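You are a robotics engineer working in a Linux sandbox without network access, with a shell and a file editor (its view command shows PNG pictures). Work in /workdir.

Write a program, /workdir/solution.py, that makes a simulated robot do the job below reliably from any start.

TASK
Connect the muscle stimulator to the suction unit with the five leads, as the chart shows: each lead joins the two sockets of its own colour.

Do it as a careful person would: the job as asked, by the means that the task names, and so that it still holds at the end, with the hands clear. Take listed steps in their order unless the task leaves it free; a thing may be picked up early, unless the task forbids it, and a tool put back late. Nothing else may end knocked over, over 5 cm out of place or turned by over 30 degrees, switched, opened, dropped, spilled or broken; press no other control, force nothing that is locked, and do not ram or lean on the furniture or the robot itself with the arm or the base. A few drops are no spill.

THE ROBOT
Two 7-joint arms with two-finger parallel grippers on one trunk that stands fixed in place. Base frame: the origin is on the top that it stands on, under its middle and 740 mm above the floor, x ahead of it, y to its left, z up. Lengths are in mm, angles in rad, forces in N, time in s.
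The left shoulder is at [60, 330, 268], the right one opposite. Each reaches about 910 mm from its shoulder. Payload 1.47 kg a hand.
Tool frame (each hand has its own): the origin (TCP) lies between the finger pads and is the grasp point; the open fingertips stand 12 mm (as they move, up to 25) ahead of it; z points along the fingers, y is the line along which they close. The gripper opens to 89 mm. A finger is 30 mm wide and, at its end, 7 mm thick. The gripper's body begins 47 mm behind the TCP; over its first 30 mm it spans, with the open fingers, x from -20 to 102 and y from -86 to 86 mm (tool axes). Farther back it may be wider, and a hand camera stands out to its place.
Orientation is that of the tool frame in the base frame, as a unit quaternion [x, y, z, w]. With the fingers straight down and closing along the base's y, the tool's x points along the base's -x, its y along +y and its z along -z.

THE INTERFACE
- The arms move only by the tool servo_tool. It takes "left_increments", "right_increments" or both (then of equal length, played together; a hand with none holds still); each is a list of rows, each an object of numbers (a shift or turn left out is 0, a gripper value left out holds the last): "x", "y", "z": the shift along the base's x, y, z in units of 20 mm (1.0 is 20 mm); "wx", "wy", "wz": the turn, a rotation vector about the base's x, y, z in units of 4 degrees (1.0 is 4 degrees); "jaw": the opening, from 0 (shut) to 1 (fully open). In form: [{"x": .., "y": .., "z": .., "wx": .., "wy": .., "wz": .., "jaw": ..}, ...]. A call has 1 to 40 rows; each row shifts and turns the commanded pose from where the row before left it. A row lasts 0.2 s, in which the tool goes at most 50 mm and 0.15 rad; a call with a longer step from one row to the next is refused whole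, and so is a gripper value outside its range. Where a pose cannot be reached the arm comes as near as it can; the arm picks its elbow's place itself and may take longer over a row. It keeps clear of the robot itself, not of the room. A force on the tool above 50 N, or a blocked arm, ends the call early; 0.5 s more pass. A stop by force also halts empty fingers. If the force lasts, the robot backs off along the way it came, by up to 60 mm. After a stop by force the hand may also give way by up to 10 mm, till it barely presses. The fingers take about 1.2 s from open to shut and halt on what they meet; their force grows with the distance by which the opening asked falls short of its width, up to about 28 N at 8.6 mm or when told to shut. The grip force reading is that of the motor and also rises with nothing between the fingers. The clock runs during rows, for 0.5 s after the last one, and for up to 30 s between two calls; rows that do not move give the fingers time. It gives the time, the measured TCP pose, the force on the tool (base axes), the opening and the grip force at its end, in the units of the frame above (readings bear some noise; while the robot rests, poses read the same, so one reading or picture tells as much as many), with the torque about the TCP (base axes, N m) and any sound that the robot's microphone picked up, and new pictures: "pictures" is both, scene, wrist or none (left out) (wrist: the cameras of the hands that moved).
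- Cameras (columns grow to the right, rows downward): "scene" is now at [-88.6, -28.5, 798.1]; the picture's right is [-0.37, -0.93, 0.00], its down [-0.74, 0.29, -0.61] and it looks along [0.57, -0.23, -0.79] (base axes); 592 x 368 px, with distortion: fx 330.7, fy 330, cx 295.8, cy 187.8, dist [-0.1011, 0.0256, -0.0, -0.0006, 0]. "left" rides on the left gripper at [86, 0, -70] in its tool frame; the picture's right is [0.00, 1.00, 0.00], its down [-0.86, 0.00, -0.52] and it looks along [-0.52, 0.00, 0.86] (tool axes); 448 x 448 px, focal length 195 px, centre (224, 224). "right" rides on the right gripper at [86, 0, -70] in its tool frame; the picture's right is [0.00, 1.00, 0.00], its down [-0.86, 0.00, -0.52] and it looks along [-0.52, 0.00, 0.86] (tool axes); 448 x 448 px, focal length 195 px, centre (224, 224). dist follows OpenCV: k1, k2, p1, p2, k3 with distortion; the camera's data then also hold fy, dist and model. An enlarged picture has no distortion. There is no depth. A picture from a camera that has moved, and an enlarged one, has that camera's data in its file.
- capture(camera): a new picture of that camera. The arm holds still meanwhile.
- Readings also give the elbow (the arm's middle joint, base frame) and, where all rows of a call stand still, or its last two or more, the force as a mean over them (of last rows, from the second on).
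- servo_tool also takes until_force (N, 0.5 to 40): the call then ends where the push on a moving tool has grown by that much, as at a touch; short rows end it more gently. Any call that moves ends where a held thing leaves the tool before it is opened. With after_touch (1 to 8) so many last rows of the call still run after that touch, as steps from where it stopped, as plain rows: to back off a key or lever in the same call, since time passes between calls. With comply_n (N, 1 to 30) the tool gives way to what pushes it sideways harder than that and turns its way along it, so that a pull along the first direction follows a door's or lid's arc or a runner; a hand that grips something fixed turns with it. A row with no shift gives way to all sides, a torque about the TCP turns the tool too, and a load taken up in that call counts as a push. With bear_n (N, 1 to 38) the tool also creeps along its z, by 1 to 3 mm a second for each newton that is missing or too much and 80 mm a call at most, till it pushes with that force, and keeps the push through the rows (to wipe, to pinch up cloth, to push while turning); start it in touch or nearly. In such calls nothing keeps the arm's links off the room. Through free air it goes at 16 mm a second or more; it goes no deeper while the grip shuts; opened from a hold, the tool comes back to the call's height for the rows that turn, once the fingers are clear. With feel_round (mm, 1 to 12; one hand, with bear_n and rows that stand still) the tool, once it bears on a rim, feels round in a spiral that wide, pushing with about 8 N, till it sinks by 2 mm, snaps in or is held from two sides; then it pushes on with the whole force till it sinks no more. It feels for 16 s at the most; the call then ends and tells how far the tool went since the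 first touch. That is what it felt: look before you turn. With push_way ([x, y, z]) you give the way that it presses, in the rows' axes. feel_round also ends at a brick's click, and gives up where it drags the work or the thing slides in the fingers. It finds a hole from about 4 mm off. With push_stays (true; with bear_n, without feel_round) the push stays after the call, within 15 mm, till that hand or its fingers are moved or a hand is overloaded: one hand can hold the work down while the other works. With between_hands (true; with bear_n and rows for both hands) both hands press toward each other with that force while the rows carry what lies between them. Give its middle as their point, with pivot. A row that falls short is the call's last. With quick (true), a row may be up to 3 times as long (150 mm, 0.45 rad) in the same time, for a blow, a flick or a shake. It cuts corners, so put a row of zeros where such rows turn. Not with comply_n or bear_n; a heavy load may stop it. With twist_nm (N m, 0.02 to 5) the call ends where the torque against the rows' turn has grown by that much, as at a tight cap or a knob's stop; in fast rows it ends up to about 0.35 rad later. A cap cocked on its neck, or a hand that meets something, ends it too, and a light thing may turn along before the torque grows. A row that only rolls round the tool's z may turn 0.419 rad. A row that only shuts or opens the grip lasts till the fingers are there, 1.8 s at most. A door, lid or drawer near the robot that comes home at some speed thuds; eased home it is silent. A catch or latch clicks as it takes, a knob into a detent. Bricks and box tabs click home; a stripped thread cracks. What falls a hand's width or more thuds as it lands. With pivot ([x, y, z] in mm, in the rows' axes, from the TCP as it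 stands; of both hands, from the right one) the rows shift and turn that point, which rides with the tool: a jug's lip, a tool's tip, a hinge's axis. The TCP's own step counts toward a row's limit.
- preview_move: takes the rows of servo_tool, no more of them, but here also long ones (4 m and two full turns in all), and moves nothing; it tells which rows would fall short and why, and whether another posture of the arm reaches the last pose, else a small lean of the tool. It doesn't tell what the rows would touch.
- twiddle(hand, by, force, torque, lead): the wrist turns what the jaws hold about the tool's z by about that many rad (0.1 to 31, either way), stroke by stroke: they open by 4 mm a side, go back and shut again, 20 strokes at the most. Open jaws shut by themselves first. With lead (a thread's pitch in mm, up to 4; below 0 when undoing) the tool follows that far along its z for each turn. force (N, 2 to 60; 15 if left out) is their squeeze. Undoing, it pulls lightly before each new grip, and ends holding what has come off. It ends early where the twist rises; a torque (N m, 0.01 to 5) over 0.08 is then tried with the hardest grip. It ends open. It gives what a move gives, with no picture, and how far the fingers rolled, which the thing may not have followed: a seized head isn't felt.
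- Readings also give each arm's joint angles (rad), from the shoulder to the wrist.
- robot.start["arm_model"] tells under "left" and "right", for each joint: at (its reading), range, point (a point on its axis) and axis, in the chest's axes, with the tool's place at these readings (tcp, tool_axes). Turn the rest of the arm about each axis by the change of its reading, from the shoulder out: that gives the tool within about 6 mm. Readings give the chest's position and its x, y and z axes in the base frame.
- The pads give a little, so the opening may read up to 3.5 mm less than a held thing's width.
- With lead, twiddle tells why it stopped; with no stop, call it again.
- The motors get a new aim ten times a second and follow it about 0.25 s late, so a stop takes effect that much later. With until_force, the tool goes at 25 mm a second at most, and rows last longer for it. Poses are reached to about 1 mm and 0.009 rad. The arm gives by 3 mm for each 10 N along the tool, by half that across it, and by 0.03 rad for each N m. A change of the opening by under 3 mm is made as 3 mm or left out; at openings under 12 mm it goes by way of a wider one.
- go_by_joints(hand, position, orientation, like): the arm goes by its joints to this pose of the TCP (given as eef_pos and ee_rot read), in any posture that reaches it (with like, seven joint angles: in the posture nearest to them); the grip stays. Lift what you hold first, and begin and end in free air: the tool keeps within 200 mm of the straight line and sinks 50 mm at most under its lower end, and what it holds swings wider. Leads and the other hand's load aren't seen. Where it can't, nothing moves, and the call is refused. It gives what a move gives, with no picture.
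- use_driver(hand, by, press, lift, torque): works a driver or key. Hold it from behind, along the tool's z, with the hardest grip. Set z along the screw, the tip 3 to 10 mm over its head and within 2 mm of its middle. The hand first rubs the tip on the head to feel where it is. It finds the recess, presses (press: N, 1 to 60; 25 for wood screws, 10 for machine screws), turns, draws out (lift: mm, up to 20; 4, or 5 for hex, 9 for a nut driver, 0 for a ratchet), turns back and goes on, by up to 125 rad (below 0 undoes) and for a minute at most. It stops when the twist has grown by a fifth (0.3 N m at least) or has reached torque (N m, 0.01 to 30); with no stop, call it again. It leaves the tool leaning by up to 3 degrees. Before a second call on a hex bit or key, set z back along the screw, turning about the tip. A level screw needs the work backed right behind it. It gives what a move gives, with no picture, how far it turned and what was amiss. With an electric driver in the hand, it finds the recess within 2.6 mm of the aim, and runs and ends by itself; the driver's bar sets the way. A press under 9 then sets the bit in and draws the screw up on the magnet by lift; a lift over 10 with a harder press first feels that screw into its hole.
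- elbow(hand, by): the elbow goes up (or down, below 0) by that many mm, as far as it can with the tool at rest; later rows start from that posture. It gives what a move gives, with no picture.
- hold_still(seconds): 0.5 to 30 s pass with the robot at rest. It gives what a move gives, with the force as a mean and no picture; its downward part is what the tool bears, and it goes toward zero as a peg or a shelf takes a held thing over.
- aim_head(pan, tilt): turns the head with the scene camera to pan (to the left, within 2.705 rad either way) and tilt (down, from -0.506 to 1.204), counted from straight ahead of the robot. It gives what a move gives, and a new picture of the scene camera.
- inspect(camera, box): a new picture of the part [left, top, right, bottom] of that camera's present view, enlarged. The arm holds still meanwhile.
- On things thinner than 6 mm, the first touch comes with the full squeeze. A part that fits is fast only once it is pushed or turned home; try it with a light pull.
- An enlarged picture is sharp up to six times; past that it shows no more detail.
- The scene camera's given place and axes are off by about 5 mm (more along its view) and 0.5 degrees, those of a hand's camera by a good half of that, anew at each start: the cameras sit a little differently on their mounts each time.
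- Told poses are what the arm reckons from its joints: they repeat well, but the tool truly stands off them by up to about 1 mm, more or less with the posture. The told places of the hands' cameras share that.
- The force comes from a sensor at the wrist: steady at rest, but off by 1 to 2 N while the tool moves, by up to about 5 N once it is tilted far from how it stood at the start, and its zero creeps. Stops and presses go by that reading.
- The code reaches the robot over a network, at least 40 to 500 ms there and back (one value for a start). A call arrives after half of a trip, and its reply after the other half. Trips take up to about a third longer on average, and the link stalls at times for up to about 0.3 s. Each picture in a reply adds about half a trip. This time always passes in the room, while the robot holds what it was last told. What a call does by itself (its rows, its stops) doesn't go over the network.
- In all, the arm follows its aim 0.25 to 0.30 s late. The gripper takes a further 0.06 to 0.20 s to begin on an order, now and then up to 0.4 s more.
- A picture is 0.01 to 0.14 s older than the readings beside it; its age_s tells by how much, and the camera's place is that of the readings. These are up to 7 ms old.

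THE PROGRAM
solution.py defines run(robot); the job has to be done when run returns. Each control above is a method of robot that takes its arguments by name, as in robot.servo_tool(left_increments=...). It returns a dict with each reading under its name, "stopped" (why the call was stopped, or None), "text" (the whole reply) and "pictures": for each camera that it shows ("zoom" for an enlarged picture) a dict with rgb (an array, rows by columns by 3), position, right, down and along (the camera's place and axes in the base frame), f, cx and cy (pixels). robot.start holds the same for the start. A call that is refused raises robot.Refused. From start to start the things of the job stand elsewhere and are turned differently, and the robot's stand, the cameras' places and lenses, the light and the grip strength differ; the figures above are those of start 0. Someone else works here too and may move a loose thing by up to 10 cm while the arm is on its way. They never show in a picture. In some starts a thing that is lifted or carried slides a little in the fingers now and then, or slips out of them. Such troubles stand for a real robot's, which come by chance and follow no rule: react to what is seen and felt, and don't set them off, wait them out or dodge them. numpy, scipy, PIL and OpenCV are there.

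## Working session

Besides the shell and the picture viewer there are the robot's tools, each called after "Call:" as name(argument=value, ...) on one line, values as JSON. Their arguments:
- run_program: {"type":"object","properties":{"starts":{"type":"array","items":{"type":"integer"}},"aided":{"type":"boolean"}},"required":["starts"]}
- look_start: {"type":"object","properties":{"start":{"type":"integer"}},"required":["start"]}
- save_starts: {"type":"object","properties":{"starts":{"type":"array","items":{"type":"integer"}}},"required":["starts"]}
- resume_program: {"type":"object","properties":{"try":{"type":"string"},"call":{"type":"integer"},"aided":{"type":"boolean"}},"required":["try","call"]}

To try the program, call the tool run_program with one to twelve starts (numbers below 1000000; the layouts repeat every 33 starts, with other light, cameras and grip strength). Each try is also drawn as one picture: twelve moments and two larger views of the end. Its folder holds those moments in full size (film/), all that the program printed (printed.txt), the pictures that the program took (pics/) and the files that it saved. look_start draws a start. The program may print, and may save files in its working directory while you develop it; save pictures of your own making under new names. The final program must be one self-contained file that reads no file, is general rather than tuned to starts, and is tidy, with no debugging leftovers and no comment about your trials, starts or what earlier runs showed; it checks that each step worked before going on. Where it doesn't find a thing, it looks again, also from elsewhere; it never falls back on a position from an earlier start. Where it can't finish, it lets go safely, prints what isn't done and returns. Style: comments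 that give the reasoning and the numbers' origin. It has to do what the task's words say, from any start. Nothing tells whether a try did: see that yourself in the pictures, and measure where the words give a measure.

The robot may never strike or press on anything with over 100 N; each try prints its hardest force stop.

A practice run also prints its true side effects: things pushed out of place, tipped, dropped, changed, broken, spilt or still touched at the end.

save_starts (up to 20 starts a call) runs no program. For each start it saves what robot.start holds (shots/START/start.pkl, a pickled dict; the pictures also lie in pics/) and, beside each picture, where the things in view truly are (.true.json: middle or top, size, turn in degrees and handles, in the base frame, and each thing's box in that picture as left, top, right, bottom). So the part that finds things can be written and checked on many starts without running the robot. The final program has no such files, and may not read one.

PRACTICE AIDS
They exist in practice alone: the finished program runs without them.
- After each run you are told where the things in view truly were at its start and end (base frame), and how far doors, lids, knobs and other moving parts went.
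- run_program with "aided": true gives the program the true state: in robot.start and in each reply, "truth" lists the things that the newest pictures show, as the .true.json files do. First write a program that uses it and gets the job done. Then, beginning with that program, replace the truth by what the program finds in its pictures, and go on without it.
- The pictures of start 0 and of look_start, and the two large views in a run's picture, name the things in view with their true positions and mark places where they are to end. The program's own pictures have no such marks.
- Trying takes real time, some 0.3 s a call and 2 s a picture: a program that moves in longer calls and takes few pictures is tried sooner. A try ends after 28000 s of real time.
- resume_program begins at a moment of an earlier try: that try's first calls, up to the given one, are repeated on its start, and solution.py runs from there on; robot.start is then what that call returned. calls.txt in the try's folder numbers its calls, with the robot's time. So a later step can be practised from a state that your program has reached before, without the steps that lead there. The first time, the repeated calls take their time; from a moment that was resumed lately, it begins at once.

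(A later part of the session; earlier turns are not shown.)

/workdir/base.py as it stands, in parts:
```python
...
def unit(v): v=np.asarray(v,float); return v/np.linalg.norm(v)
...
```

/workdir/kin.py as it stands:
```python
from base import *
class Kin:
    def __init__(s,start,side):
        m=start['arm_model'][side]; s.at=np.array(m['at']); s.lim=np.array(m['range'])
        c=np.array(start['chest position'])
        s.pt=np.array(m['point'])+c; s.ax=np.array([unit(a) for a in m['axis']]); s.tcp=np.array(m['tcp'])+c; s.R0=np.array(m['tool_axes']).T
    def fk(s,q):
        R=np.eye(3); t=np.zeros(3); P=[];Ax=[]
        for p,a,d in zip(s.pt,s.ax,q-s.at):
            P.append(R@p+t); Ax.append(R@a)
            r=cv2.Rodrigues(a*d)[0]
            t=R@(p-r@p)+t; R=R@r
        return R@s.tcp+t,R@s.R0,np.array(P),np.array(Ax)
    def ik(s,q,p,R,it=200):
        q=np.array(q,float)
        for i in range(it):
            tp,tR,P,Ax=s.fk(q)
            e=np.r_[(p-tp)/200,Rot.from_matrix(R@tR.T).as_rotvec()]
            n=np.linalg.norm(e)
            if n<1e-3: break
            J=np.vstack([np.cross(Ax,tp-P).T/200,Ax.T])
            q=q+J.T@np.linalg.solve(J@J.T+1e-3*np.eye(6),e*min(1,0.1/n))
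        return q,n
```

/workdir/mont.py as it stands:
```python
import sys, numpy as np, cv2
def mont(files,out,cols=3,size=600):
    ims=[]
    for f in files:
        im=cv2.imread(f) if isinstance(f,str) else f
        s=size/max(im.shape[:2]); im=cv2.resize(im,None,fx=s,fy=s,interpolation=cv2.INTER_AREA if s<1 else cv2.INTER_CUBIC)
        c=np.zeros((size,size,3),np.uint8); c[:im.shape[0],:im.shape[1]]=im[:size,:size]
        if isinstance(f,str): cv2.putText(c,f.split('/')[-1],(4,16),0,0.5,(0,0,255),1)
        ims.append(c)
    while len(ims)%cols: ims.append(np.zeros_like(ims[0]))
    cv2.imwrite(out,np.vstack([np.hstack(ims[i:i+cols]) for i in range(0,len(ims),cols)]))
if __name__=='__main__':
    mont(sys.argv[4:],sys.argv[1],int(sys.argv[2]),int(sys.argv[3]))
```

View /workdir/v/inhand.png

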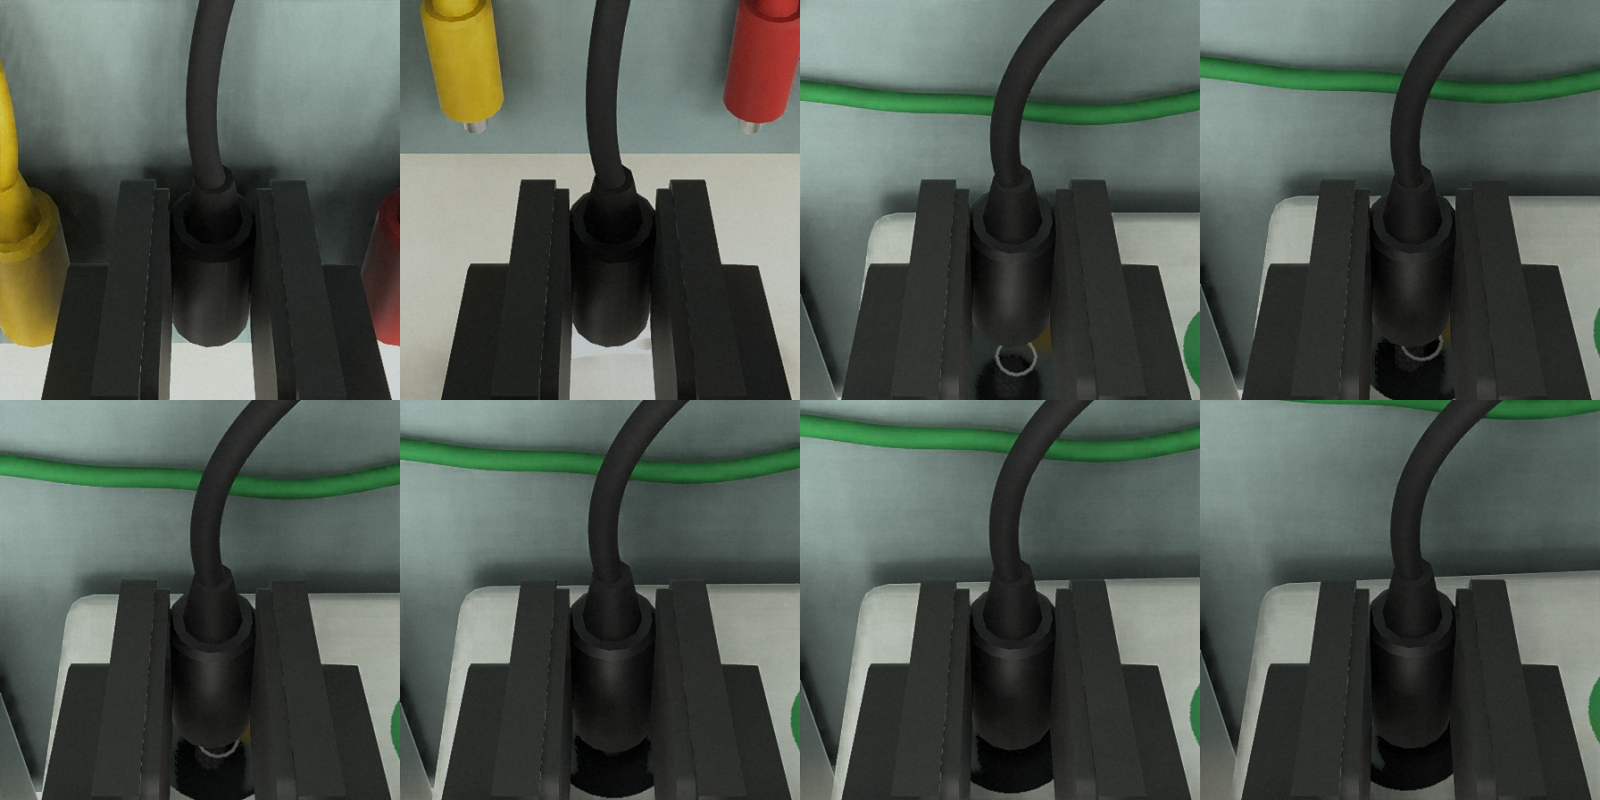

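```bash
cd /workdir && cat > m6.py <<'E'
import pickle, numpy as np, cv2
from mont import mont
from kin import *
np.set_printoptions(precision=2,suppress=True,linewidth=150)
s=pickle.load(open('shots/0/start.pkl','rb')); K=Kin(s,'right')
S=np.array([60,-330,268.])
for j4 in [0.0,0.3,0.5,0.8,2.0,2.8,2.9,3.0,3.03,3.1,3.159]:
    q=K.at.copy(); q[3]=j4; t,R,P,A=K.fk(q); print(j4,round(np.linalg.norm(P[5]-S),1),end=' | ')
print()
t,R,P,A=K.fk(K.at); print((P[5]-t)@R)
for st in [1,5,29]:
    o=pickle.load(open(f'runs/012_start{st}/out.pkl','rb'))
    for k in o:
        if k=='frame': continue
        p,R,q=o[k]['p'],o[k]['R'],np.array(o[k]['q'])
        z=R[:,2]; Q=p-247*z; r=Q-S; r=unit(r-(r@z)*z); W=Q-76*r
        t,_,P,_=K.fk(q)
        print(st,k,q,round(np.linalg.norm(P[5]-S)),round(np.linalg.norm(W-S)))
ims=[]
for st in [1,5,12,29,40]:
    o=pickle.load(open(f'runs/012_start{st}/out.pkl','rb'))
    for k in ['survey','panelA','pickB']:
        rgb=o[k]['pic']['rgb']
        r,g,b=np.moveaxis(cv2.GaussianBlur(rgb.astype(np.float32),(0,0),0.7),2,0)
        V=np.maximum(np.maximum(r,g),b); top=V+20
        f=[(r-np.maximum(g,b))/top,(np.minimum(r,g)-b)/top,(g-np.maximum(r,b))/top,(b-np.maximum(r,g))/top]
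        print(st,k,'V pct',np.percentile(V,[2,30,50,70,90]).round(),[np.percentile(x[x>0.2],[25,50,90]).round(2).tolist() for x in f],[round(float(np.percentile(x,90)),2) for x in f])
E
python3 m6.py
```

```text
0.0 636.2 | 0.3 648.2 | 0.5 648.2 | 0.8 636.1 | 2.0 453.7 | 2.8 240.2 | 2.9 210.7 | 3.0 180.9 | 3.03 172.0 | 3.1 151.2 | 3.159 133.9 | 
[  57.39   49.78 -246.86]
1 survey [-0.67 -0.05  0.23  1.6   0.24  1.72  1.07] 536 535
1 fingers [-0.67 -0.26  0.4   2.6   0.14  0.79  1.34] 299 298
1 tipL [-0.67 -0.26  0.4   2.6   0.14  0.79  1.34] 299 298
1 panelA [-0.45 -0.83  0.18  2.96  0.53  1.13  1.13] 194 186
1 overA [-0.52 -0.94  0.39  2.8   0.33  1.26  1.34] 241 238
1 pickA [-0.18 -0.7   0.02  2.96  0.01  1.23 -0.02] 192 193
1 overB [-0.34  0.04  0.23  2.08 -0.01  1.02  1.62] 434 434
1 panelB [-0.41  0.17  0.22  2.12  0.4   0.92  1.28] 425 422
1 pickB [ 0.02  0.34 -0.19  2.04  0.12  0.56  3.06] 445 445
5 survey [-0.79 -0.06  0.35  1.61  0.25  1.72  1.06] 535 534
5 fingers [-0.87 -0.18  0.45  2.52  0.11  0.78  1.19] 321 320
5 tipL [-0.87 -0.18  0.45  2.52  0.11  0.78  1.19] 321 320
5 panelA [-0.75 -0.68  0.23  2.86  0.5   1.16  0.87] 222 215
5 overA [-0.78 -0.87  0.39  2.77  0.31  1.22  1.07] 249 246
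5 pickA [-0.5  -0.61  0.09  2.91 -0.06  1.17 -0.28] 208 208
5 overB [-0.55  0.07  0.32  2.04 -0.02  1.03  1.49] 444 444
5 panelB [-0.62  0.22  0.32  2.05  0.33  0.97  1.2 ] 443 441
5 pickB [-0.25  0.37 -0.01  1.98  0.04  0.58  2.98] 458 458
29 survey [-0.97 -0.06  0.52  1.6   0.26  1.72  1.06] 536 535
29 fingers [-0.58  0.56  0.61  1.68 -0.36  1.02  1.11] 521 519
29 tipL [-0.58  0.56  0.61  1.68 -0.36  1.02  1.11] 521 519
29 panelA [-0.97  0.22  0.78  2.08  0.1   1.16  0.72] 435 435
29 overA [-0.94 -0.04  0.79  2.15  0.03  1.01  0.79] 417 417
29 pickA [-0.99  0.24  0.83  2.17 -0.47  1.12 -0.49] 413 408
29 overB [-0.23  0.73  0.55  1.17 -0.37  1.34  1.25] 601 600
29 panelB [-0.27  0.98  0.65  0.95 -0.21  1.49  1.17] 625 625
29 pickB [-0.    1.    0.25  0.95 -0.13  1.02  2.69] 625 624
1 survey V pct [ 57. 106. 133. 165. 207.] [[0.37, 0.5, 0.6], [0.32, 0.4, 0.53], [0.26, 0.3, 0.38], [0.28, 0.33, 0.36]] [0.09, 0.1, 0.04, -0.02]
1 panelA V pct [ 31. 103. 138. 180. 217.] [[0.42, 0.63, 0.69], [0.44, 0.55, 0.61], [0.34, 0.38, 0.42], [0.32, 0.38, 0.41]] [0.05, 0.08, 0.05, -0.03]
1 pickB V pct [ 42. 104. 119. 133. 157.] [[0.56, 0.62, 0.64], [0.52, 0.57, 0.59], [0.37, 0.39, 0.41], [0.35, 0.37, 0.38]] [0.06, 0.06, 0.05, -0.02]
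5 survey V pct [ 40.  97. 117. 143. 180.] [[0.34, 0.48, 0.59], [0.31, 0.39, 0.53], [0.26, 0.3, 0.37], [0.28, 0.35, 0.37]] [0.08, 0.08, 0.03, -0.01]
5 panelA V pct [ 21.  73.  97. 129. 155.] [[0.21, 0.58, 0.68], [0.43, 0.54, 0.59], [0.33, 0.37, 0.4], [0.34, 0.39, 0.41]] [0.04, 0.07, 0.04, -0.02]
5 pickB V pct [ 34.  85.  97. 110. 130.] [[0.51, 0.61, 0.63], [0.51, 0.56, 0.58], [0.36, 0.38, 0.39], [0.35, 0.37, 0.38]] [0.08, 0.06, 0.04, -0.01]
12 survey V pct [ 50.  76.  92. 120. 152.] [[0.31, 0.4, 0.6], [0.26, 0.31, 0.53], [0.22, 0.28, 0.38], [0.25, 0.29, 0.37]] [0.09, 0.09, 0.03, 0.01]
12 panelA V pct [ 19.  73.  98. 122. 153.] [[0.32, 0.61, 0.67], [0.42, 0.54, 0.59], [0.33, 0.37, 0.41], [0.31, 0.38, 0.4]] [0.05, 0.07, 0.04, -0.02]
12 pickB V pct [ 28.  78.  90. 100. 122.] [[0.56, 0.62, 0.63], [0.51, 0.56, 0.58], [0.37, 0.38, 0.4], [0.36, 0.37, 0.38]] [0.07, 0.06, 0.04, -0.02]
29 survey V pct [ 56. 118. 142. 159. 180.] [[0.34, 0.46, 0.57], [0.29, 0.36, 0.52], [0.23, 0.26, 0.35], [0.28, 0.34, 0.39]] [0.04, 0.06, 0.01, 0.01]
29 panelA V pct [ 32. 101. 129. 172. 205.] [[0.54, 0.64, 0.68], [0.44, 0.54, 0.61], [0.32, 0.35, 0.4], [0.34, 0.42, 0.44]] [0.02, 0.04, 0.03, 0.01]
29 pickB V pct [ 41. 103. 116. 130. 163.] [[0.56, 0.61, 0.63], [0.51, 0.57, 0.59], [0.35, 0.37, 0.38], [0.38, 0.39, 0.41]] [0.03, 0.03, 0.02, 0.01]
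40 survey V pct [ 61.  88. 104. 128. 170.] [[0.31, 0.39, 0.6], [0.28, 0.32, 0.54], [0.23, 0.26, 0.39], [0.25, 0.28, 0.36]] [0.08, 0.11, 0.04, -0.0]
40 panelA V pct [ 25.  83. 109. 144. 172.] [[0.46, 0.63, 0.68], [0.42, 0.55, 0.61], [0.34, 0.39, 0.43], [0.32, 0.37, 0.4]] [0.04, 0.09, 0.06, -0.04]
40 pickB V pct [ 39.  93. 110. 124. 145.] [[0.56, 0.61, 0.63], [0.51, 0.57, 0.6], [0.37, 0.4, 0.41], [0.34, 0.36, 0.37]] [0.06, 0.08, 0.06, -0.04]
```

```bash
mkdir -p /workdir/dev && cd /workdir && cp solution.py dev/collect12.py && cat > dev/vis.py <<'E'
import cv2
import numpy as np
from scipy.ndimage import map_coordinates
from scipy.optimize import minimize
from scipy.spatial.transform import Rotation

UP = np.array([0.0, 0.0, 1.0])
COLOURS = ("red", "yellow", "green", "blue", "black")
BLACK = 4
BOARD_Z = 10.0
SOCKET_Z, SOCKET_PITCH, DISC_R = 49.0, 45.0, 12.0
UNIT_W, UNIT_D, UNIT_TOP = 240.0, 110.0, 95.0
BODY_R, BODY_HALF, PIN, BOOT = 7.0, 14.0, 9.0, 10.0


def unit(v):
    return np.asarray(v, float) / np.linalg.norm(v)


def level(az):
    return np.array([np.cos(az), np.sin(az), 0.0])


class View:
    def __init__(self, pic, shift):
        self.axes = np.array([pic["right"], pic["down"], pic["along"]])
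        self.eye = np.array(pic["position"]) + shift @ self.axes
        self.f = pic["f"]
        self.centre = np.array([pic["cx"], pic["cy"]]) - 0.5
        self.rgb = pic["rgb"]
        r, g, b = np.moveaxis(cv2.GaussianBlur(pic["rgb"].astype(np.float32), (0, 0), 0.7), 2, 0)
        value = np.maximum(np.maximum(r, g), b)
        leads = np.array([(r - np.maximum(g, b)) / 0.62, (np.minimum(r, g) - b) / 0.56,
                          (g - np.maximum(r, b)) / 0.38, (b - np.maximum(r, g)) / 0.37]) / (value + 20)
        hues = np.clip(2 * leads - 0.5, 0, 1)
        dark = np.clip((0.7 - value / np.percentile(value, 70)) / 0.3, 0, 1)
        self.maps = np.concatenate([hues, [dark * (1 - hues.max(0))]])

    def project(self, points):
        q = (points - self.eye) @ self.axes.T
        return q[..., :2] / np.maximum(q[..., 2:], 1.0) * self.f + self.centre

    def cast(self, pixels, z):
        xy = (np.asarray(pixels, float) - self.centre) / self.f
        ray = xy @ self.axes[:2] + self.axes[2]
        return self.eye + ray * (z - self.eye[2]) / np.minimum(ray[..., 2:], -1e-3)

    def sample(self, colour, points):
        px = self.project(points)
        layer = np.broadcast_to(colour, px.shape[:-1])
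        return map_coordinates(self.maps, [layer, px[..., 1], px[..., 0]], order=1, cval=np.nan)

    def edges(self, colour, points, outward, widths=(0.5, 1.0, 2.0)):
        step = np.array(widths)[:, None, None] * outward
        inside, outside = self.sample(colour, np.array([points - step, points + step]))
        return np.nan_to_num(inside - outside).mean(0)


def climb(score, start, steps):
    start = np.asarray(start, float)
    steps = np.asarray(steps, float)
    simplex = np.vstack([np.zeros(len(start)), np.eye(len(start))])
    best = minimize(lambda k: -score(start + k * steps), simplex[0], method="Nelder-Mead",
                    options=dict(initial_simplex=simplex, xatol=0.02, fatol=1e-4))
    return start + best.x * steps, -best.fun


def plug_outline(centre, axis, eye):
    to_eye = eye - centre
    along = to_eye @ axis
    near = unit(to_eye - along * axis)
    side = np.cross(axis, near)
    points, outward = [], []
    s = np.linspace(-12, 12, 9)[:, None]
    b = np.linspace(0.35, 0.95, 4)[:, None]
    phi = np.linspace(-1.1, 1.1, 9)[:, None]
    for sign in (-1, 1):
        points += [s * axis + sign * BODY_R * side,
                   -(BODY_HALF + BOOT * b) * axis + sign * (4.5 - 1.5 * b) * side]
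        outward += [np.tile(sign * side, (len(s) + len(b), 1))]
        rim = near if sign * along < BODY_HALF else -near
        points += [sign * BODY_HALF * axis + BODY_R * (np.cos(phi) * rim + np.sin(phi) * side)]
        outward += [np.cos(phi) * sign * axis + np.sin(phi) * side]
    return centre + np.vstack(points), np.vstack(outward)


def disc_outline(pose, z=SOCKET_Z):
    along = level(pose[2])
    phi = np.linspace(0, 2 * np.pi, 24, endpoint=False)[:, None]
    radial = np.cos(phi) * along + np.sin(phi) * UP
    middles = np.array([pose[0], pose[1], z]) + SOCKET_PITCH * np.arange(-2, 3)[:, None] * along
    return (middles[:, None] + DISC_R * radial).reshape(-1, 3), np.tile(radial, (5, 1))


def find_panels(view):
    blobs = []
    for colour in range(4):
        mask = cv2.morphologyEx((view.maps[colour] > 0.4).astype(np.uint8), cv2.MORPH_CLOSE, np.ones((3, 3)))
        _, _, stats, middles = cv2.connectedComponentsWithStats(mask)
        for stat, middle in zip(stats[1:], middles[1:]):
            spot = view.cast(middle, SOCKET_Z)
            across = 2 * DISC_R * view.f / ((spot - view.eye) @ view.axes[2])
            if 0.4 < max(stat[2:4]) / across < 1.6:
                blobs.append((colour, spot))
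    found = []
    ring = np.linspace(0, 2 * np.pi, 8, endpoint=False)[:, None]
    for ca, a in blobs:
        for cb, b in blobs:
            if ca == cb or abs(np.linalg.norm(b - a) - SOCKET_PITCH) > 6:
                continue
            along = unit(b - a)
            if np.cross(UP, along) @ (a - view.eye) < 0:
                continue
            for slot in range(4):
                middle = (a + b) / 2 + (1.5 - slot) * SOCKET_PITCH * along
                spots = middle + SOCKET_PITCH * np.arange(-2, 3)[:, None, None] * along \
                    + 8 * (np.cos(ring) * along + np.sin(ring) * UP)
                match = np.array([np.nan_to_num(view.sample(c, spots)).mean(1) for c in range(5)])
                order = match.argmax(0)
                if len(set(order)) == 5 and match.max(0).min() > 0.15:
                    pose = [middle[0], middle[1], np.arctan2(along[1], along[0])]
                    found.append(fit_panel(view, pose, order) + (order,))
    panels = []
    for pose, score, order in sorted(found, key=lambda f: -f[1]):
        if score > 0.25 and all(np.linalg.norm(pose[:2] - p[:2]) > 100 for p, _, _ in panels):
            panels.append((pose, score, order))
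    return panels


def fit_panel(view, pose, order):
    colours = np.repeat(order, 24)
    for widths, step in (((2.0, 4.0), 3.0), ((0.5, 1.0, 2.0), 0.7)):
        pose, score = climb(lambda p: view.edges(colours, *disc_outline(p), widths).mean(), pose, [step, step, step / 90])
    return pose, score
E
cat > dev/t1.py <<'E'
import pickle, sys, time
sys.path.insert(0,'/workdir/dev')
from vis import *
np.set_printoptions(precision=2,suppress=True,linewidth=150)
for st in [1,5,12,29,40]:
    o=pickle.load(open(f'runs/012_start{st}/out.pkl','rb'))
    O,yaw=o['frame']; U=level(yaw); V=level(yaw+np.pi/2)
    for k in ['survey','panelA','panelB','overA','overB']:
        t=time.time()
        v=View(o[k]['pic'],np.zeros(3))
        for pose,score,order in find_panels(v):
            d=np.r_[pose[:2],0]-O
            cols=np.repeat(order,24)
            p4,s4=climb(lambda p:v.edges(cols,*disc_outline(p,p[3])).mean(),np.r_[pose,49],[1,1,.01,1])
            d4=np.r_[p4[:2],0]-O
            print(st,k,np.array([d@U,d@V,np.degrees(pose[2]-yaw)]),round(score,2),order,'| 4p',np.array([d4@U,d4@V,p4[3]]),round(s4,2),round(time.time()-t,2))
E
python3 dev/t1.py
```

```text
1 survey [130.78  34.94   0.31] 0.47 [1 0 2 3 4] | 4p [131.78  40.97  39.23] 0.62 0.18
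1 survey [-129.23   34.19   -0.35] 0.41 [0 1 3 2 4] | 4p [-134.91   41.28   37.07] 0.55 0.2
1 panelA [-129.27   35.03    0.31] 0.57 [0 1 3 2 4] | 4p [-128.84   39.09   45.24] 0.89 0.07
1 panelB [130.39  33.86   0.55] 0.55 [1 0 2 3 4] | 4p [130.79  38.11  45.1 ] 0.89 0.12
1 overA [-129.64   34.7     0.06] 0.5 [0 1 3 2 4] | 4p [-129.7    38.73   43.03] 0.73 0.07
1 overB [130.68  33.68   0.38] 0.5 [1 0 2 3 4] | 4p [131.01  37.93  42.86] 0.73 0.1
5 survey [-129.33   34.92   -0.62] 0.39 [0 1 3 2 4] | 4p [-134.55   39.78   39.06] 0.49 0.15
5 survey [129.36  34.07   0.07] 0.38 [1 0 2 3 4] | 4p [131.2   40.24  35.86] 0.56 0.17
5 panelA [-127.93   33.13   -0.86] 0.48 [0 1 3 2 4] | 4p [-129.23   39.06   43.84] 0.9 0.07
5 panelB [131.04  32.73  -0.33] 0.45 [1 0 2 3 4] | 4p [130.79  38.77  43.4 ] 0.89 0.07
5 overA [-128.9    32.98   -0.31] 0.43 [0 1 3 2 4] | 4p [-129.88   38.09   41.37] 0.7 0.06
5 overB [130.81  32.66  -0.36] 0.42 [1 0 2 3 4] | 4p [130.84  37.87  41.62] 0.71 0.1
12 survey [-134.45   31.94    0.  ] 0.49 [0 1 3 2 4] | 4p [-135.21   36.38   43.95] 0.52 0.12
12 survey [128.62  32.77   0.69] 0.42 [1 0 2 3 4] | 4p [132.77  40.04  40.26] 0.47 0.14
12 panelA [-130.39   32.33    0.15] 0.81 [0 1 3 2 4] | 4p [-130.54   30.87   50.52] 0.91 0.06
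12 panelB [130.02  33.52   0.15] 0.74 [1 0 2 3 4] | 4p [129.81  31.48  51.05] 0.9 0.08
12 overA [-131.17   34.14    0.07] 0.67 [0 1 3 2 4] | 4p [-131.21   32.8    51.02] 0.72 0.06
12 overB [130.04  34.79   0.18] 0.66 [1 0 2 3 4] | 4p [129.81  33.55  50.89] 0.69 0.1
29 survey [-130.66   32.17   -0.19] 0.4 [0 1 3 2 4] | 4p [-128.6    36.5    39.58] 0.48 0.19
29 panelA [-129.79   31.98   -0.44] 0.68 [0 1 3 2 4] | 4p [-129.75   34.75   46.26] 0.92 0.06
29 panelB [130.29  31.26  -0.36] 0.67 [1 0 2 3 4] | 4p [130.37  34.    46.25] 0.91 0.09
29 overA [-129.49   33.04   -0.34] 0.6 [0 1 3 2 4] | 4p [-129.57   35.29   45.55] 0.71 0.06
29 overB [130.7   32.    -0.37] 0.6 [1 0 2 3 4] | 4p [130.97  34.44  45.36] 0.71 0.1
40 survey [131.94  36.26   0.33] 0.43 [1 0 2 3 4] | 4p [135.69  44.23  40.46] 0.46 0.15
40 survey [-129.19   37.02   -0.84] 0.42 [0 1 3 2 4] | 4p [-131.03   47.26   38.49] 0.49 0.16
40 panelA [-130.95   36.25   -0.44] 0.7 [0 1 3 2 4] | 4p [-130.79   38.75   46.57] 0.91 0.07
40 panelB [129.22  34.64  -0.33] 0.67 [1 0 2 3 4] | 4p [129.11  37.39  46.3 ] 0.91 0.06
40 overA [-130.64   36.23   -0.35] 0.55 [0 1 3 2 4] | 4p [-130.77   39.13   44.8 ] 0.69 0.06
40 overB [129.14  34.54  -0.24] 0.55 [1 0 2 3 4] | 4p [129.21  37.75  44.24] 0.69 0.1
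```

```bash
cd /workdir && cat > dev/t2.py <<'E'
import pickle, sys, time
sys.path.insert(0,'/workdir/dev')
from vis import *
from scipy.optimize import least_squares
np.set_printoptions(precision=2,suppress=True,linewidth=170)
res={}
for st in [1,5,12,29,40]:
    o=pickle.load(open(f'runs/012_start{st}/out.pkl','rb'))
    O,yaw=o['frame']; U=level(yaw); V=level(yaw+np.pi/2)
    obs=[]
    T={}
    for k in o:
        if k=='frame': continue
        for t in o[k]['truth']:
            if 'plug' in t['name']:
                c=np.array(t['centre']); T[(t['name'].split()[0],int(np.sign((c-O)@U)))]=c
    for k in ['survey','panelA','panelB','overA','overB','fingers']:
        v=View(o[k]['pic'],np.zeros(3))
        if k=='fingers': continue
        for pose,score,order in find_panels(v):
            dev=int((np.r_[pose[:2],0]-O)@U>0)
            cols=np.repeat(order,24)
            p4,s4=climb(lambda p:v.edges(cols,*disc_outline(p,p[3])).mean(),np.r_[pose,49],[1,1,.01,1])
            P,N=disc_outline(p4,p4[3]); a=level(p4[2])
            for i in range(5):
                Pi,Ni=P[24*i:24*i+24],N[24*i:24*i+24]
                d,s=climb(lambda d:v.edges(order[i],Pi+d[0]*a+d[1]*UP+d[2]*Ni,Ni).mean(),[0,0,0],[.5,.5,.3])
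                if s>0.75 or (k=='survey' and s>0.4): obs.append((k,v,'s',dev,i,v.project(Pi.mean(0)+d[0]*a+d[1]*UP),d[2]))
    for k in ['pickA','pickB','overA','overB']:
        v=View(o[k]['pic'],np.zeros(3))
        for (c,sg),P in T.items():
            if (sg<0)!=(k[-1]=='A'): continue
            ci=COLOURS.index(c)
            f=lambda w:(lambda p:v.edges(ci,*plug_outline(np.array([p[0],p[1],17]),level(p[2]),v.eye),w).mean())
            p,s=climb(f((2.,4.)),[P[0],P[1],yaw+(sg<0)*np.pi],[3,3,.1]); p,s=climb(f((.5,1.,2.)),p,[1,1,.03])
            if s>0.6: obs.append((k,v,'p',P,0,v.project(np.r_[p[:2],17]),0))
    def resid(x,full=False):
        r=[]
        Rr=Rotation.from_rotvec(np.radians(x[3:6])).as_matrix()
        for k,v,typ,a,i,px,_ in obs:
            if typ=='s':
                u,vv,dy=x[9+3*a:12+3*a]
                P=O+u*U+vv*V+x[8]*UP+(i-2)*x[7]*level(yaw+np.radians(dy)); w=1
            else: P=a; w=0.4
            q=Rr@(v.axes@(P-v.eye)-x[:3])
            e=(q[:2]/q[2]*v.f*(1+x[6]/100)+v.centre-px)*q[2]/v.f*w
            r+=list(e*(0.4 if k=='survey' else 1))
        return np.r_[r,x[:3]/30,x[3:6]/3,(x[8]-49)/1,(x[7]-45)*PW]
    for PW in (0.01,100):
        x0=np.r_[np.zeros(7),45,49,-130,35,0,130,35,0]
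        s=least_squares(resid,x0,loss='soft_l1',f_scale=0.3)
        print(st,'f',round(o['survey']['pic']['f']*264/448,1),len(obs),s.x,round(np.std(s.fun),2))
    print('   dr',np.mean([x[-1] for x in obs if x[0].startswith('panel')]))
    res[st]=s.x
pickle.dump(res,open('dev/ba.pkl','wb'))
E
python3 dev/t2.py
```

```text
1 f 195.3 44 [   1.11    1.44   -1.94   -0.01    0.14   -0.36    0.28   44.08   49.54 -129.72   35.97   -0.29  130.1    34.86   -0.25] 0.14
1 f 195.3 44 [   1.61    1.12   -4.2     0.2     0.24   -0.32    0.41   45.     48.52 -129.75   37.86   -0.25  130.11   36.72   -0.18] 0.28
   dr 0.2142703687687902
5 f 195.3 43 [   1.53    3.06   -1.7    -0.03    0.28    0.07   -0.23   44.13   49.69 -129.76   36.51   -0.45  130.42   35.81   -0.21] 0.26
5 f 195.3 43 [   2.28    2.48   -3.81    0.25    0.43    0.14   -0.02   45.     48.68 -129.94   38.4    -0.44  130.34   37.68   -0.1 ] 0.33
   dr 0.15768196490259526
12 f 195.3 43 [   0.71    0.81    8.56    0.18    0.37   -0.03    0.     44.12   49.04 -129.91   35.3     0.04  130.46   36.17   -0.01] 0.17
12 f 195.3 43 [   0.41    0.94    6.54    0.25    0.33   -0.1     0.13   45.     48.02 -129.94   37.03   -0.13  130.58   37.88   -0.13] 0.29
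   dr 0.07937342449792503
29 f 195.3 38 [  -0.64    2.62    3.76    0.07   -0.22    0.11   -0.48   44.2    49.06 -129.91   36.04   -0.22  130.16   35.25   -0.27] 0.11
29 f 195.3 38 [  -0.97    1.58    4.73    0.42   -0.31    0.02   -1.53   45.     47.67 -129.97   37.96   -0.35  130.15   37.16   -0.38] 0.22
   dr 0.12283892465710974
40 f 195.3 43 [  -2.62    1.76    0.17   -0.17   -0.24    0.03   -0.02   44.1    49.7  -129.07   36.66   -0.31  130.72   35.11   -0.39] 0.18
40 f 195.3 43 [  -2.67    2.16   -1.91   -0.13   -0.26   -0.02    0.1    45.     48.83 -129.26   38.53   -0.45  130.66   36.88   -0.5 ] 0.3
   dr 0.06018736570882695
```

```bash
cd /workdir && sed -i 's/49.0, 45.0, 12.0/49.4, 44.1, 12.0/' dev/vis.py && sed -i 's/for PW in (0.01,100)/for PW in (100,)/; s/(x\[7\]-45)\*PW/(x[7]-44.1)*PW,x[6]*5/; s/(x\[8\]-49)\/1/(x[8]-49.4)\/1/; s/,45,49,/,44.1,49,/' dev/t2.py && python3 dev/t2.py && cat > dev/t3.py <<'E'
import pickle, sys, time
sys.path.insert(0,'/workdir/dev'); sys.path.insert(0,'/workdir')
from vis import *
from mont import mont
np.set_printoptions(precision=2,suppress=True,linewidth=170)
ba=pickle.load(open('dev/ba.pkl','rb'))
ims=[]
for st in [1,5,12,29,40]:
    o=pickle.load(open(f'runs/012_start{st}/out.pkl','rb'))
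    x=ba[st]
    e=o['tipL']; v=View(e['pic'],x[:3]); v.axes=Rotation.from_rotvec(np.radians(x[3:6])).as_matrix()@v.axes
    im=cv2.cvtColor((255*(v.rgb/255.)**0.6).astype(np.uint8),cv2.COLOR_RGB2BGR).copy()
    h=e['w']/2; print(e['w'],(e['pic']['position']-e['p'])@e['R'])
    for sg in (-1,1):
        for a,b in [((15,h,12),(15,h+7,12)),((15,h+7,12),(15,h+7,-20)),((15,h,12),(-15,h,12)),((15,h,12),(15,h,-20)),((-15,h,12),(-15,h,-20))]:
            pa,pb=[v.project(e['p']+e['R']@(np.array(q)*[1,sg,1])) for q in (a,b)]
            cv2.line(im,tuple((pa*16).astype(int)),tuple((pb*16).astype(int)),(0,255,255),1,cv2.LINE_AA,4)
    ims.append(im)
mont(ims,'v/fing.png',3,448)
E
python3 dev/t3.py
```

```text
1 f 195.3 44 [   1.17    1.37   -1.36    0.01    0.15   -0.36    0.01   44.1    49.6  -129.74   35.98   -0.28  130.14   34.87   -0.23] 0.14
   dr -0.007870365715433312
5 f 195.3 44 [   1.39    3.3    -2.38   -0.08    0.25    0.07   -0.01   44.1    49.97 -129.73   36.22   -0.35  130.41   35.62   -0.21] 0.25
   dr -0.06849728492788484
12 f 195.3 44 [   0.74    0.9     8.42    0.17    0.37   -0.02   -0.     44.1    49.31 -129.91   35.14    0.07  130.47   35.99    0.03] 0.17
   dr -0.14554217228739447
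29 f 195.3 39 [  -0.5     2.95    2.69   -0.01   -0.2     0.13   -0.     44.1    49.41 -129.91   35.71   -0.2   130.13   34.89   -0.23] 0.11
   dr -0.10566816779318858
40 f 195.3 43 [  -2.62    1.79    0.08   -0.17   -0.24    0.03   -0.     44.1    49.77 -129.06   36.64   -0.3   130.72   35.09   -0.38] 0.17
   dr -0.16323051381277162
88.8 [ 87.37   0.29 -69.73]
88.8 [ 87.86   0.47 -69.88]
88.9 [ 87.4    0.25 -70.04]
88.9 [ 87.61   0.49 -69.89]
88.8 [ 87.68   0.35 -70.06]
```

View /workdir/v/fing.png

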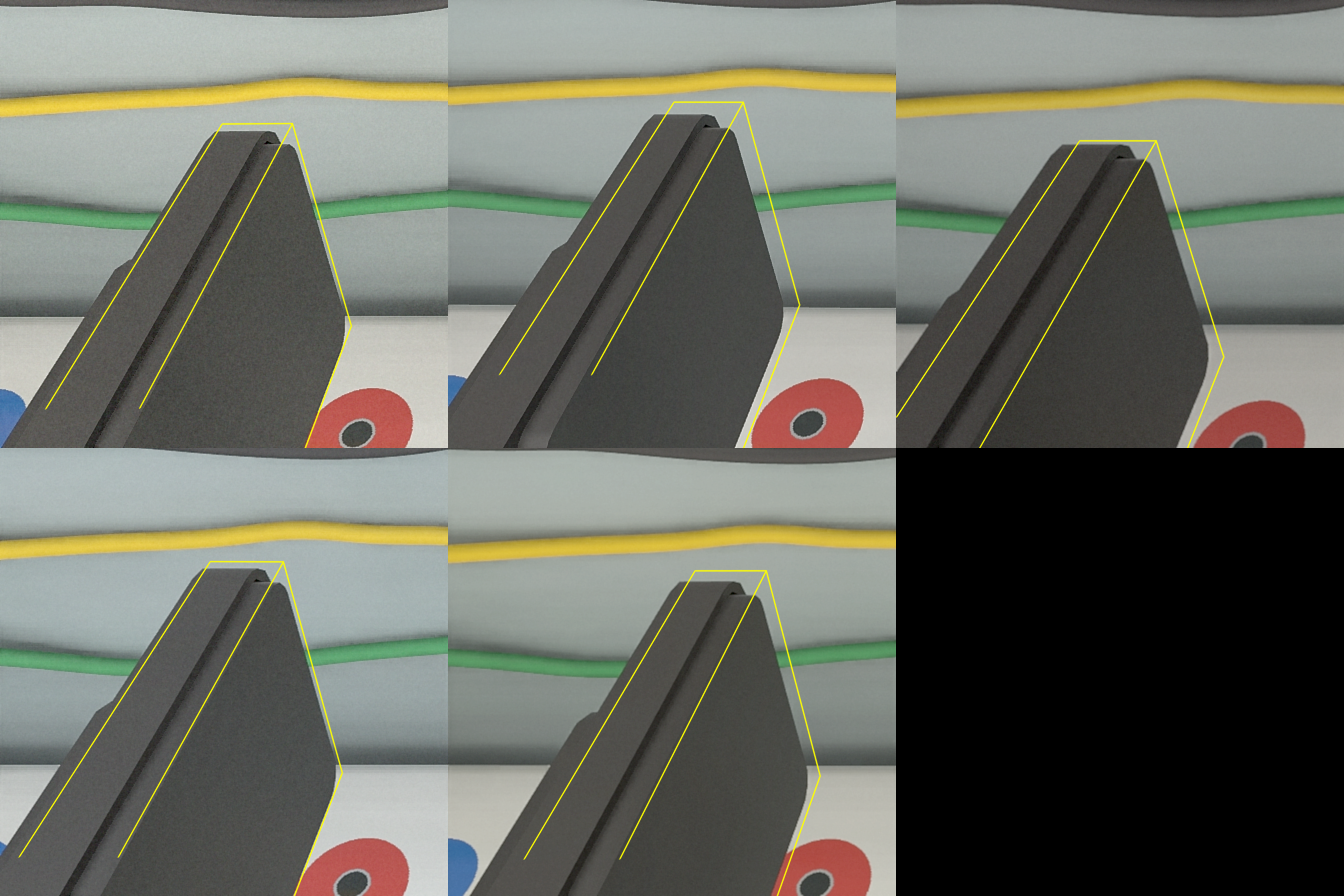

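```bash
cd /workdir && cat > dev/t4.py <<'E'
import pickle, sys, time
sys.path.insert(0,'/workdir/dev'); sys.path.insert(0,'/workdir')
from vis import *
np.set_printoptions(precision=2,suppress=True,linewidth=170)
for i in range(4):
    s=pickle.load(open(f'shots/{i}/start.pkl','rb')); R=Rotation.from_quat(s['right_ee_rot']).as_matrix(); p=s['pictures']['right']
    print(i,(p['position']-s['right_eef_pos'])@R,p['f'],p['cx'],p['cy'],np.array(p['along'])@R)
for st in [1,12]:
    o=pickle.load(open(f'runs/012_start{st}/out.pkl','rb'))
    for k,e in o.items():
        if k!='frame': print(st,k,(e['pic']['position']-e['p'])@e['R'],(e['pic']['along']@e['R']*100), (e['pic']['right']@e['R']*100))
E
python3 dev/t4.py; cat runs/012_start1/printed.txt | head -20; cat runs/012_start1/calls.txt | head -30
```

```text
0 [ 87.5   0.5 -70. ] 195.3 224.0 224.0 [-0.52 -0.    0.86]
1 [ 87.7   0.6 -69.8] 195.3 224.0 224.0 [-0.52  0.    0.86]
2 [ 87.5   0.5 -69.9] 195.3 224.0 224.0 [-0.52 -0.    0.86]
3 [ 87.5    0.32 -70.1 ] 195.3 224.0 224.0 [-0.52 -0.    0.86]
1 survey [ 87.61   0.52 -70.16] [-51.97   0.06  85.43] [  0.05 100.    -0.04]
1 fingers [ 87.37   0.29 -69.73] [-51.84   0.12  85.53] [ 0.02 99.99 -0.13]
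1 tipL [ 87.37   0.29 -69.73] [-51.83   0.11  85.53] [ 0.02 99.99 -0.13]
1 panelA [ 87.44   0.21 -70.13] [-51.75   0.15  85.57] [ -0.08 100.    -0.21]
1 overA [ 87.46   0.51 -69.9 ] [-51.89   0.08  85.49] [  0.1  100.    -0.02]
1 pickA [ 87.55   0.58 -70.06] [-51.81  -0.12  85.53] [  0.07 100.     0.19]
1 overB [ 87.36   0.31 -69.95] [-51.95   0.09  85.44] [ -0.06 100.01  -0.14]
1 panelB [ 87.87   0.84 -69.86] [-51.84  -0.06  85.51] [ -0.01 100.     0.07]
1 pickB [ 87.41   0.78 -69.85] [-51.58   0.05  85.67] [  0.05 100.    -0.03]
12 survey [ 87.63   0.43 -69.99] [-51.56   0.11  85.69] [ -0.03 100.    -0.15]
12 fingers [ 87.4    0.25 -70.04] [-51.66  -0.11  85.62] [ -0.1  100.     0.06]
12 tipL [ 87.4    0.25 -70.04] [-51.66  -0.11  85.62] [ -0.1  100.     0.06]
12 panelA [ 87.49   0.75 -69.85] [-51.7   -0.08  85.6 ] [ -0.11 100.     0.03]
12 overA [ 87.39   0.51 -70.03] [-51.64  -0.09  85.64] [  0.02 100.     0.11]
12 pickA [ 87.58   0.48 -70.16] [-51.7   -0.03  85.6 ] [ -0.19 100.    -0.07]
12 overB [ 87.63   0.65 -70.01] [-51.76  -0.23  85.57] [ -0.28 100.01   0.11]
12 panelB [ 87.25   0.24 -70.08] [-51.58  -0.    85.68] [ -0.12 100.01  -0.07]
12 pickB [ 87.57   0.35 -69.82] [-51.7    0.11  85.6 ] [  0.05 100.01  -0.09]
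go err [-0.4  0.3  0.2] [-0.11  0.   -0.11] F [0.1, -0.1, -0.3] w 0.0  t 1.6 []
[-0.665, -0.054, 0.23, 1.602, 0.244, 1.719, 1.07] [-1.   0.2  0.3]
[-0.674, -0.258, 0.403, 2.597, 0.145, 0.787, 1.34] [-1.4  0.  -0.1]
[-0.454, -0.827, 0.185, 2.955, 0.534, 1.133, 1.131] [-0.9  0.3 -0.6]
[-0.524, -0.941, 0.386, 2.798, 0.326, 1.264, 1.337] [-1.1  0.1 -0.3]
[-0.182, -0.703, 0.024, 2.962, 0.012, 1.234, -0.023] [-1.7  0.7  0.2]
[-0.342, 0.037, 0.232, 2.084, -0.012, 1.021, 1.62] [-1.8  0.5 -0.9]
[-0.412, 0.166, 0.222, 2.121, 0.398, 0.915, 1.278] [-1.6  0.4 -0.3]
[0.024, 0.344, -0.187, 2.035, 0.115, 0.562, 3.06] [-1.5  0.7 -0.7]
1 1.6 s servo_tool
2 5.3 s servo_tool
3 6.3 s servo_tool
4 6.5 s inspect
5 9.3 s servo_tool
6 10.2 s servo_tool
7 10.5 s inspect
8 10.8 s inspect
9 12.7 s servo_tool
10 13.7 s servo_tool
11 13.9 s inspect
12 15.4 s servo_tool
13 16.4 s servo_tool
14 16.6 s inspect
15 20.3 s servo_tool
16 21.3 s servo_tool
17 21.5 s inspect
18 25.4 s servo_tool
19 26.3 s servo_tool
20 26.6 s inspect
21 28.2 s servo_tool
22 29.2 s servo_tool
23 29.4 s inspect
24 33.3 s servo_tool
25 34.3 s servo_tool
26 34.5 s inspect
```

```bash
cd /workdir && cat > dev/t5.py <<'E'
import pickle, sys, time
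sys.path.insert(0,'/workdir/dev'); sys.path.insert(0,'/workdir')
from vis import *
np.set_printoptions(precision=2,suppress=True,linewidth=170)
ba=pickle.load(open('dev/ba.pkl','rb'))
E=[((14.5,3,11),(14.5,7,11),(0.7,0,0.7)),((15,7.5,8),(15,7.5,-4),(0,1,0)),((11,0,11),(-11,0,11),(0,-1,0)),((-15,0,7),(-15,0,-8),(0,-1,0))]
def edge(i,sg,h):
    a,b,n=map(np.array,E[i]); P=a+np.linspace(0,1,8)[:,None]*(b-a)+[0,h,0]
    return P*[1,sg,1],np.tile(n*[1,sg,1],(8,1))
offs=[]
for st in [1,5,12,29,40]:
    o=pickle.load(open(f'runs/012_start{st}/out.pkl','rb'))
    x=ba[st]; e=o['fingers']; v=View(e['pic'],x[:3]); v.axes=Rotation.from_rotvec(np.radians(x[3:6])).as_matrix()@v.axes
    row=[]
    for i in range(4):
        for sg in (-1,1):
            P,N=edge(i,sg,e['w']/2); P=e['p']+P@e['R'].T; N=N@e['R'].T
            ds=np.linspace(-3,3,121); sc=[v.edges(4,P+d*N,N,(0.3,0.6,1)).mean() for d in ds]
            row.append(ds[np.argmax(sc)])
    print(st,np.array(row)); offs.append(row)
off=np.array(offs).reshape(5,4,2).mean((0,2)); print(off)
for st in [1,5,12,29,40]:
    o=pickle.load(open(f'runs/012_start{st}/out.pkl','rb'))
    x=ba[st]; e=o['fingers']; v=View(e['pic'],np.zeros(3))
    PN=[edge(i,sg,e['w']/2)+(off[i],) for i in range(4) for sg in (-1,1)]
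    P=np.vstack([p+d*n for p,n,d in PN]); N=np.vstack([n for p,n,d in PN])
    P=e['p']+P@e['R'].T; N=N@e['R'].T
    s=np.zeros(3)
    for w,step in (((3.,6.),4),((1.5,3.),2),((.5,1.,2.),.7)):
        s,sc=climb(lambda s:v.edges(4,P-s@v.axes,N,w).mean(),s,[step]*3)
    print(st,s,round(sc,2),'BA',x[:6])
    O,yaw=o['frame']; U=level(yaw); V=level(yaw+np.pi/2)
    for k in ['panelA','panelB']:
        v=View(o[k]['pic'],s)
        for pose,score,order in find_panels(v):
            d=np.r_[pose[:2],0]-O
            cols=np.repeat(order,24)
            p4,s4=climb(lambda p:v.edges(cols,*disc_outline(p,p[3])).mean(),np.r_[pose,49],[1,1,.01,1])
            d4=np.r_[p4[:2],0]-O
            print('     ',k,np.array([d@U,d@V,np.degrees(pose[2]-yaw)]),round(score,2),'| 4p',np.array([d4@U,d4@V,p4[3]]),round(s4,2),'BA',x[9:12] if k[-1]=='A' else x[12:])
E
python3 dev/t5.py
```

```text
1 [ 0.25  0.25  0.05 -0.05  0.1   0.1  -0.35 -0.25]
5 [-0.1  -0.5   1.05 -0.2  -1.2   0.15 -1.    0.1 ]
12 [ 0.75  0.5   1.15 -0.2  -0.55  0.8  -1.25  0.2 ]
29 [ 0.15  0.1  -0.05  0.1   0.3   0.15 -0.2  -0.25]
40 [-0.2  -0.25  0.6  -0.05 -0.7   0.2  -0.9  -0.05]
[ 0.1   0.24 -0.06 -0.39]
1 [ 0.57  1.39 -1.92] 0.86 BA [ 1.17  1.37 -1.36  0.01  0.15 -0.36]
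      panelA [-129.45   36.11    0.23] 0.9 | 4p [-129.46   35.5    50.02] 0.92 BA [-129.74   35.98   -0.28]
      panelB [130.2   34.97   0.24] 0.91 | 4p [130.16  34.57  49.83] 0.92 BA [130.14  34.87  -0.23]
5 [ 1.48  2.79 -1.48] 0.84 BA [ 1.39  3.3  -2.38 -0.08  0.25  0.07]
      panelA [-130.74   36.77   -0.43] 0.92 | 4p [-130.75   36.69   49.48] 0.92 BA [-129.73   36.22   -0.35]
      panelB [129.26  36.06  -0.3 ] 0.9 | 4p [129.25  36.39  49.02] 0.91 BA [130.41  35.62  -0.21]
12 [0.6  1.73 7.98] 0.91 BA [ 0.74  0.9   8.42  0.17  0.37 -0.02]
      panelA [-131.13   35.17    0.19] 0.9 | 4p [-131.15   35.28   49.26] 0.9 BA [-129.91   35.14    0.07]
      panelB [129.13  36.33   0.16] 0.88 | 4p [129.17  35.9   49.83] 0.89 BA [130.47  35.99   0.03]
29 [-0.02  2.84  2.09] 0.86 BA [-0.5   2.95  2.69 -0.01 -0.2   0.13]
      panelA [-129.75   35.5    -0.39] 0.92 | 4p [-129.76   35.2    49.72] 0.92 BA [-129.91   35.71   -0.2 ]
      panelB [130.37  34.74  -0.39] 0.92 | 4p [130.33  34.48  49.68] 0.92 BA [130.13  34.89  -0.23]
40 [-1.65  1.37  0.44] 0.8 BA [-2.62  1.79  0.08 -0.17 -0.24  0.03]
      panelA [-129.12   37.39   -0.38] 0.89 | 4p [-129.1    36.98   49.83] 0.9 BA [-129.06   36.64   -0.3 ]
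      panelB [130.78  35.82  -0.4 ] 0.89 | 4p [130.78  35.62  49.61] 0.9 BA [130.72  35.09  -0.38]
```

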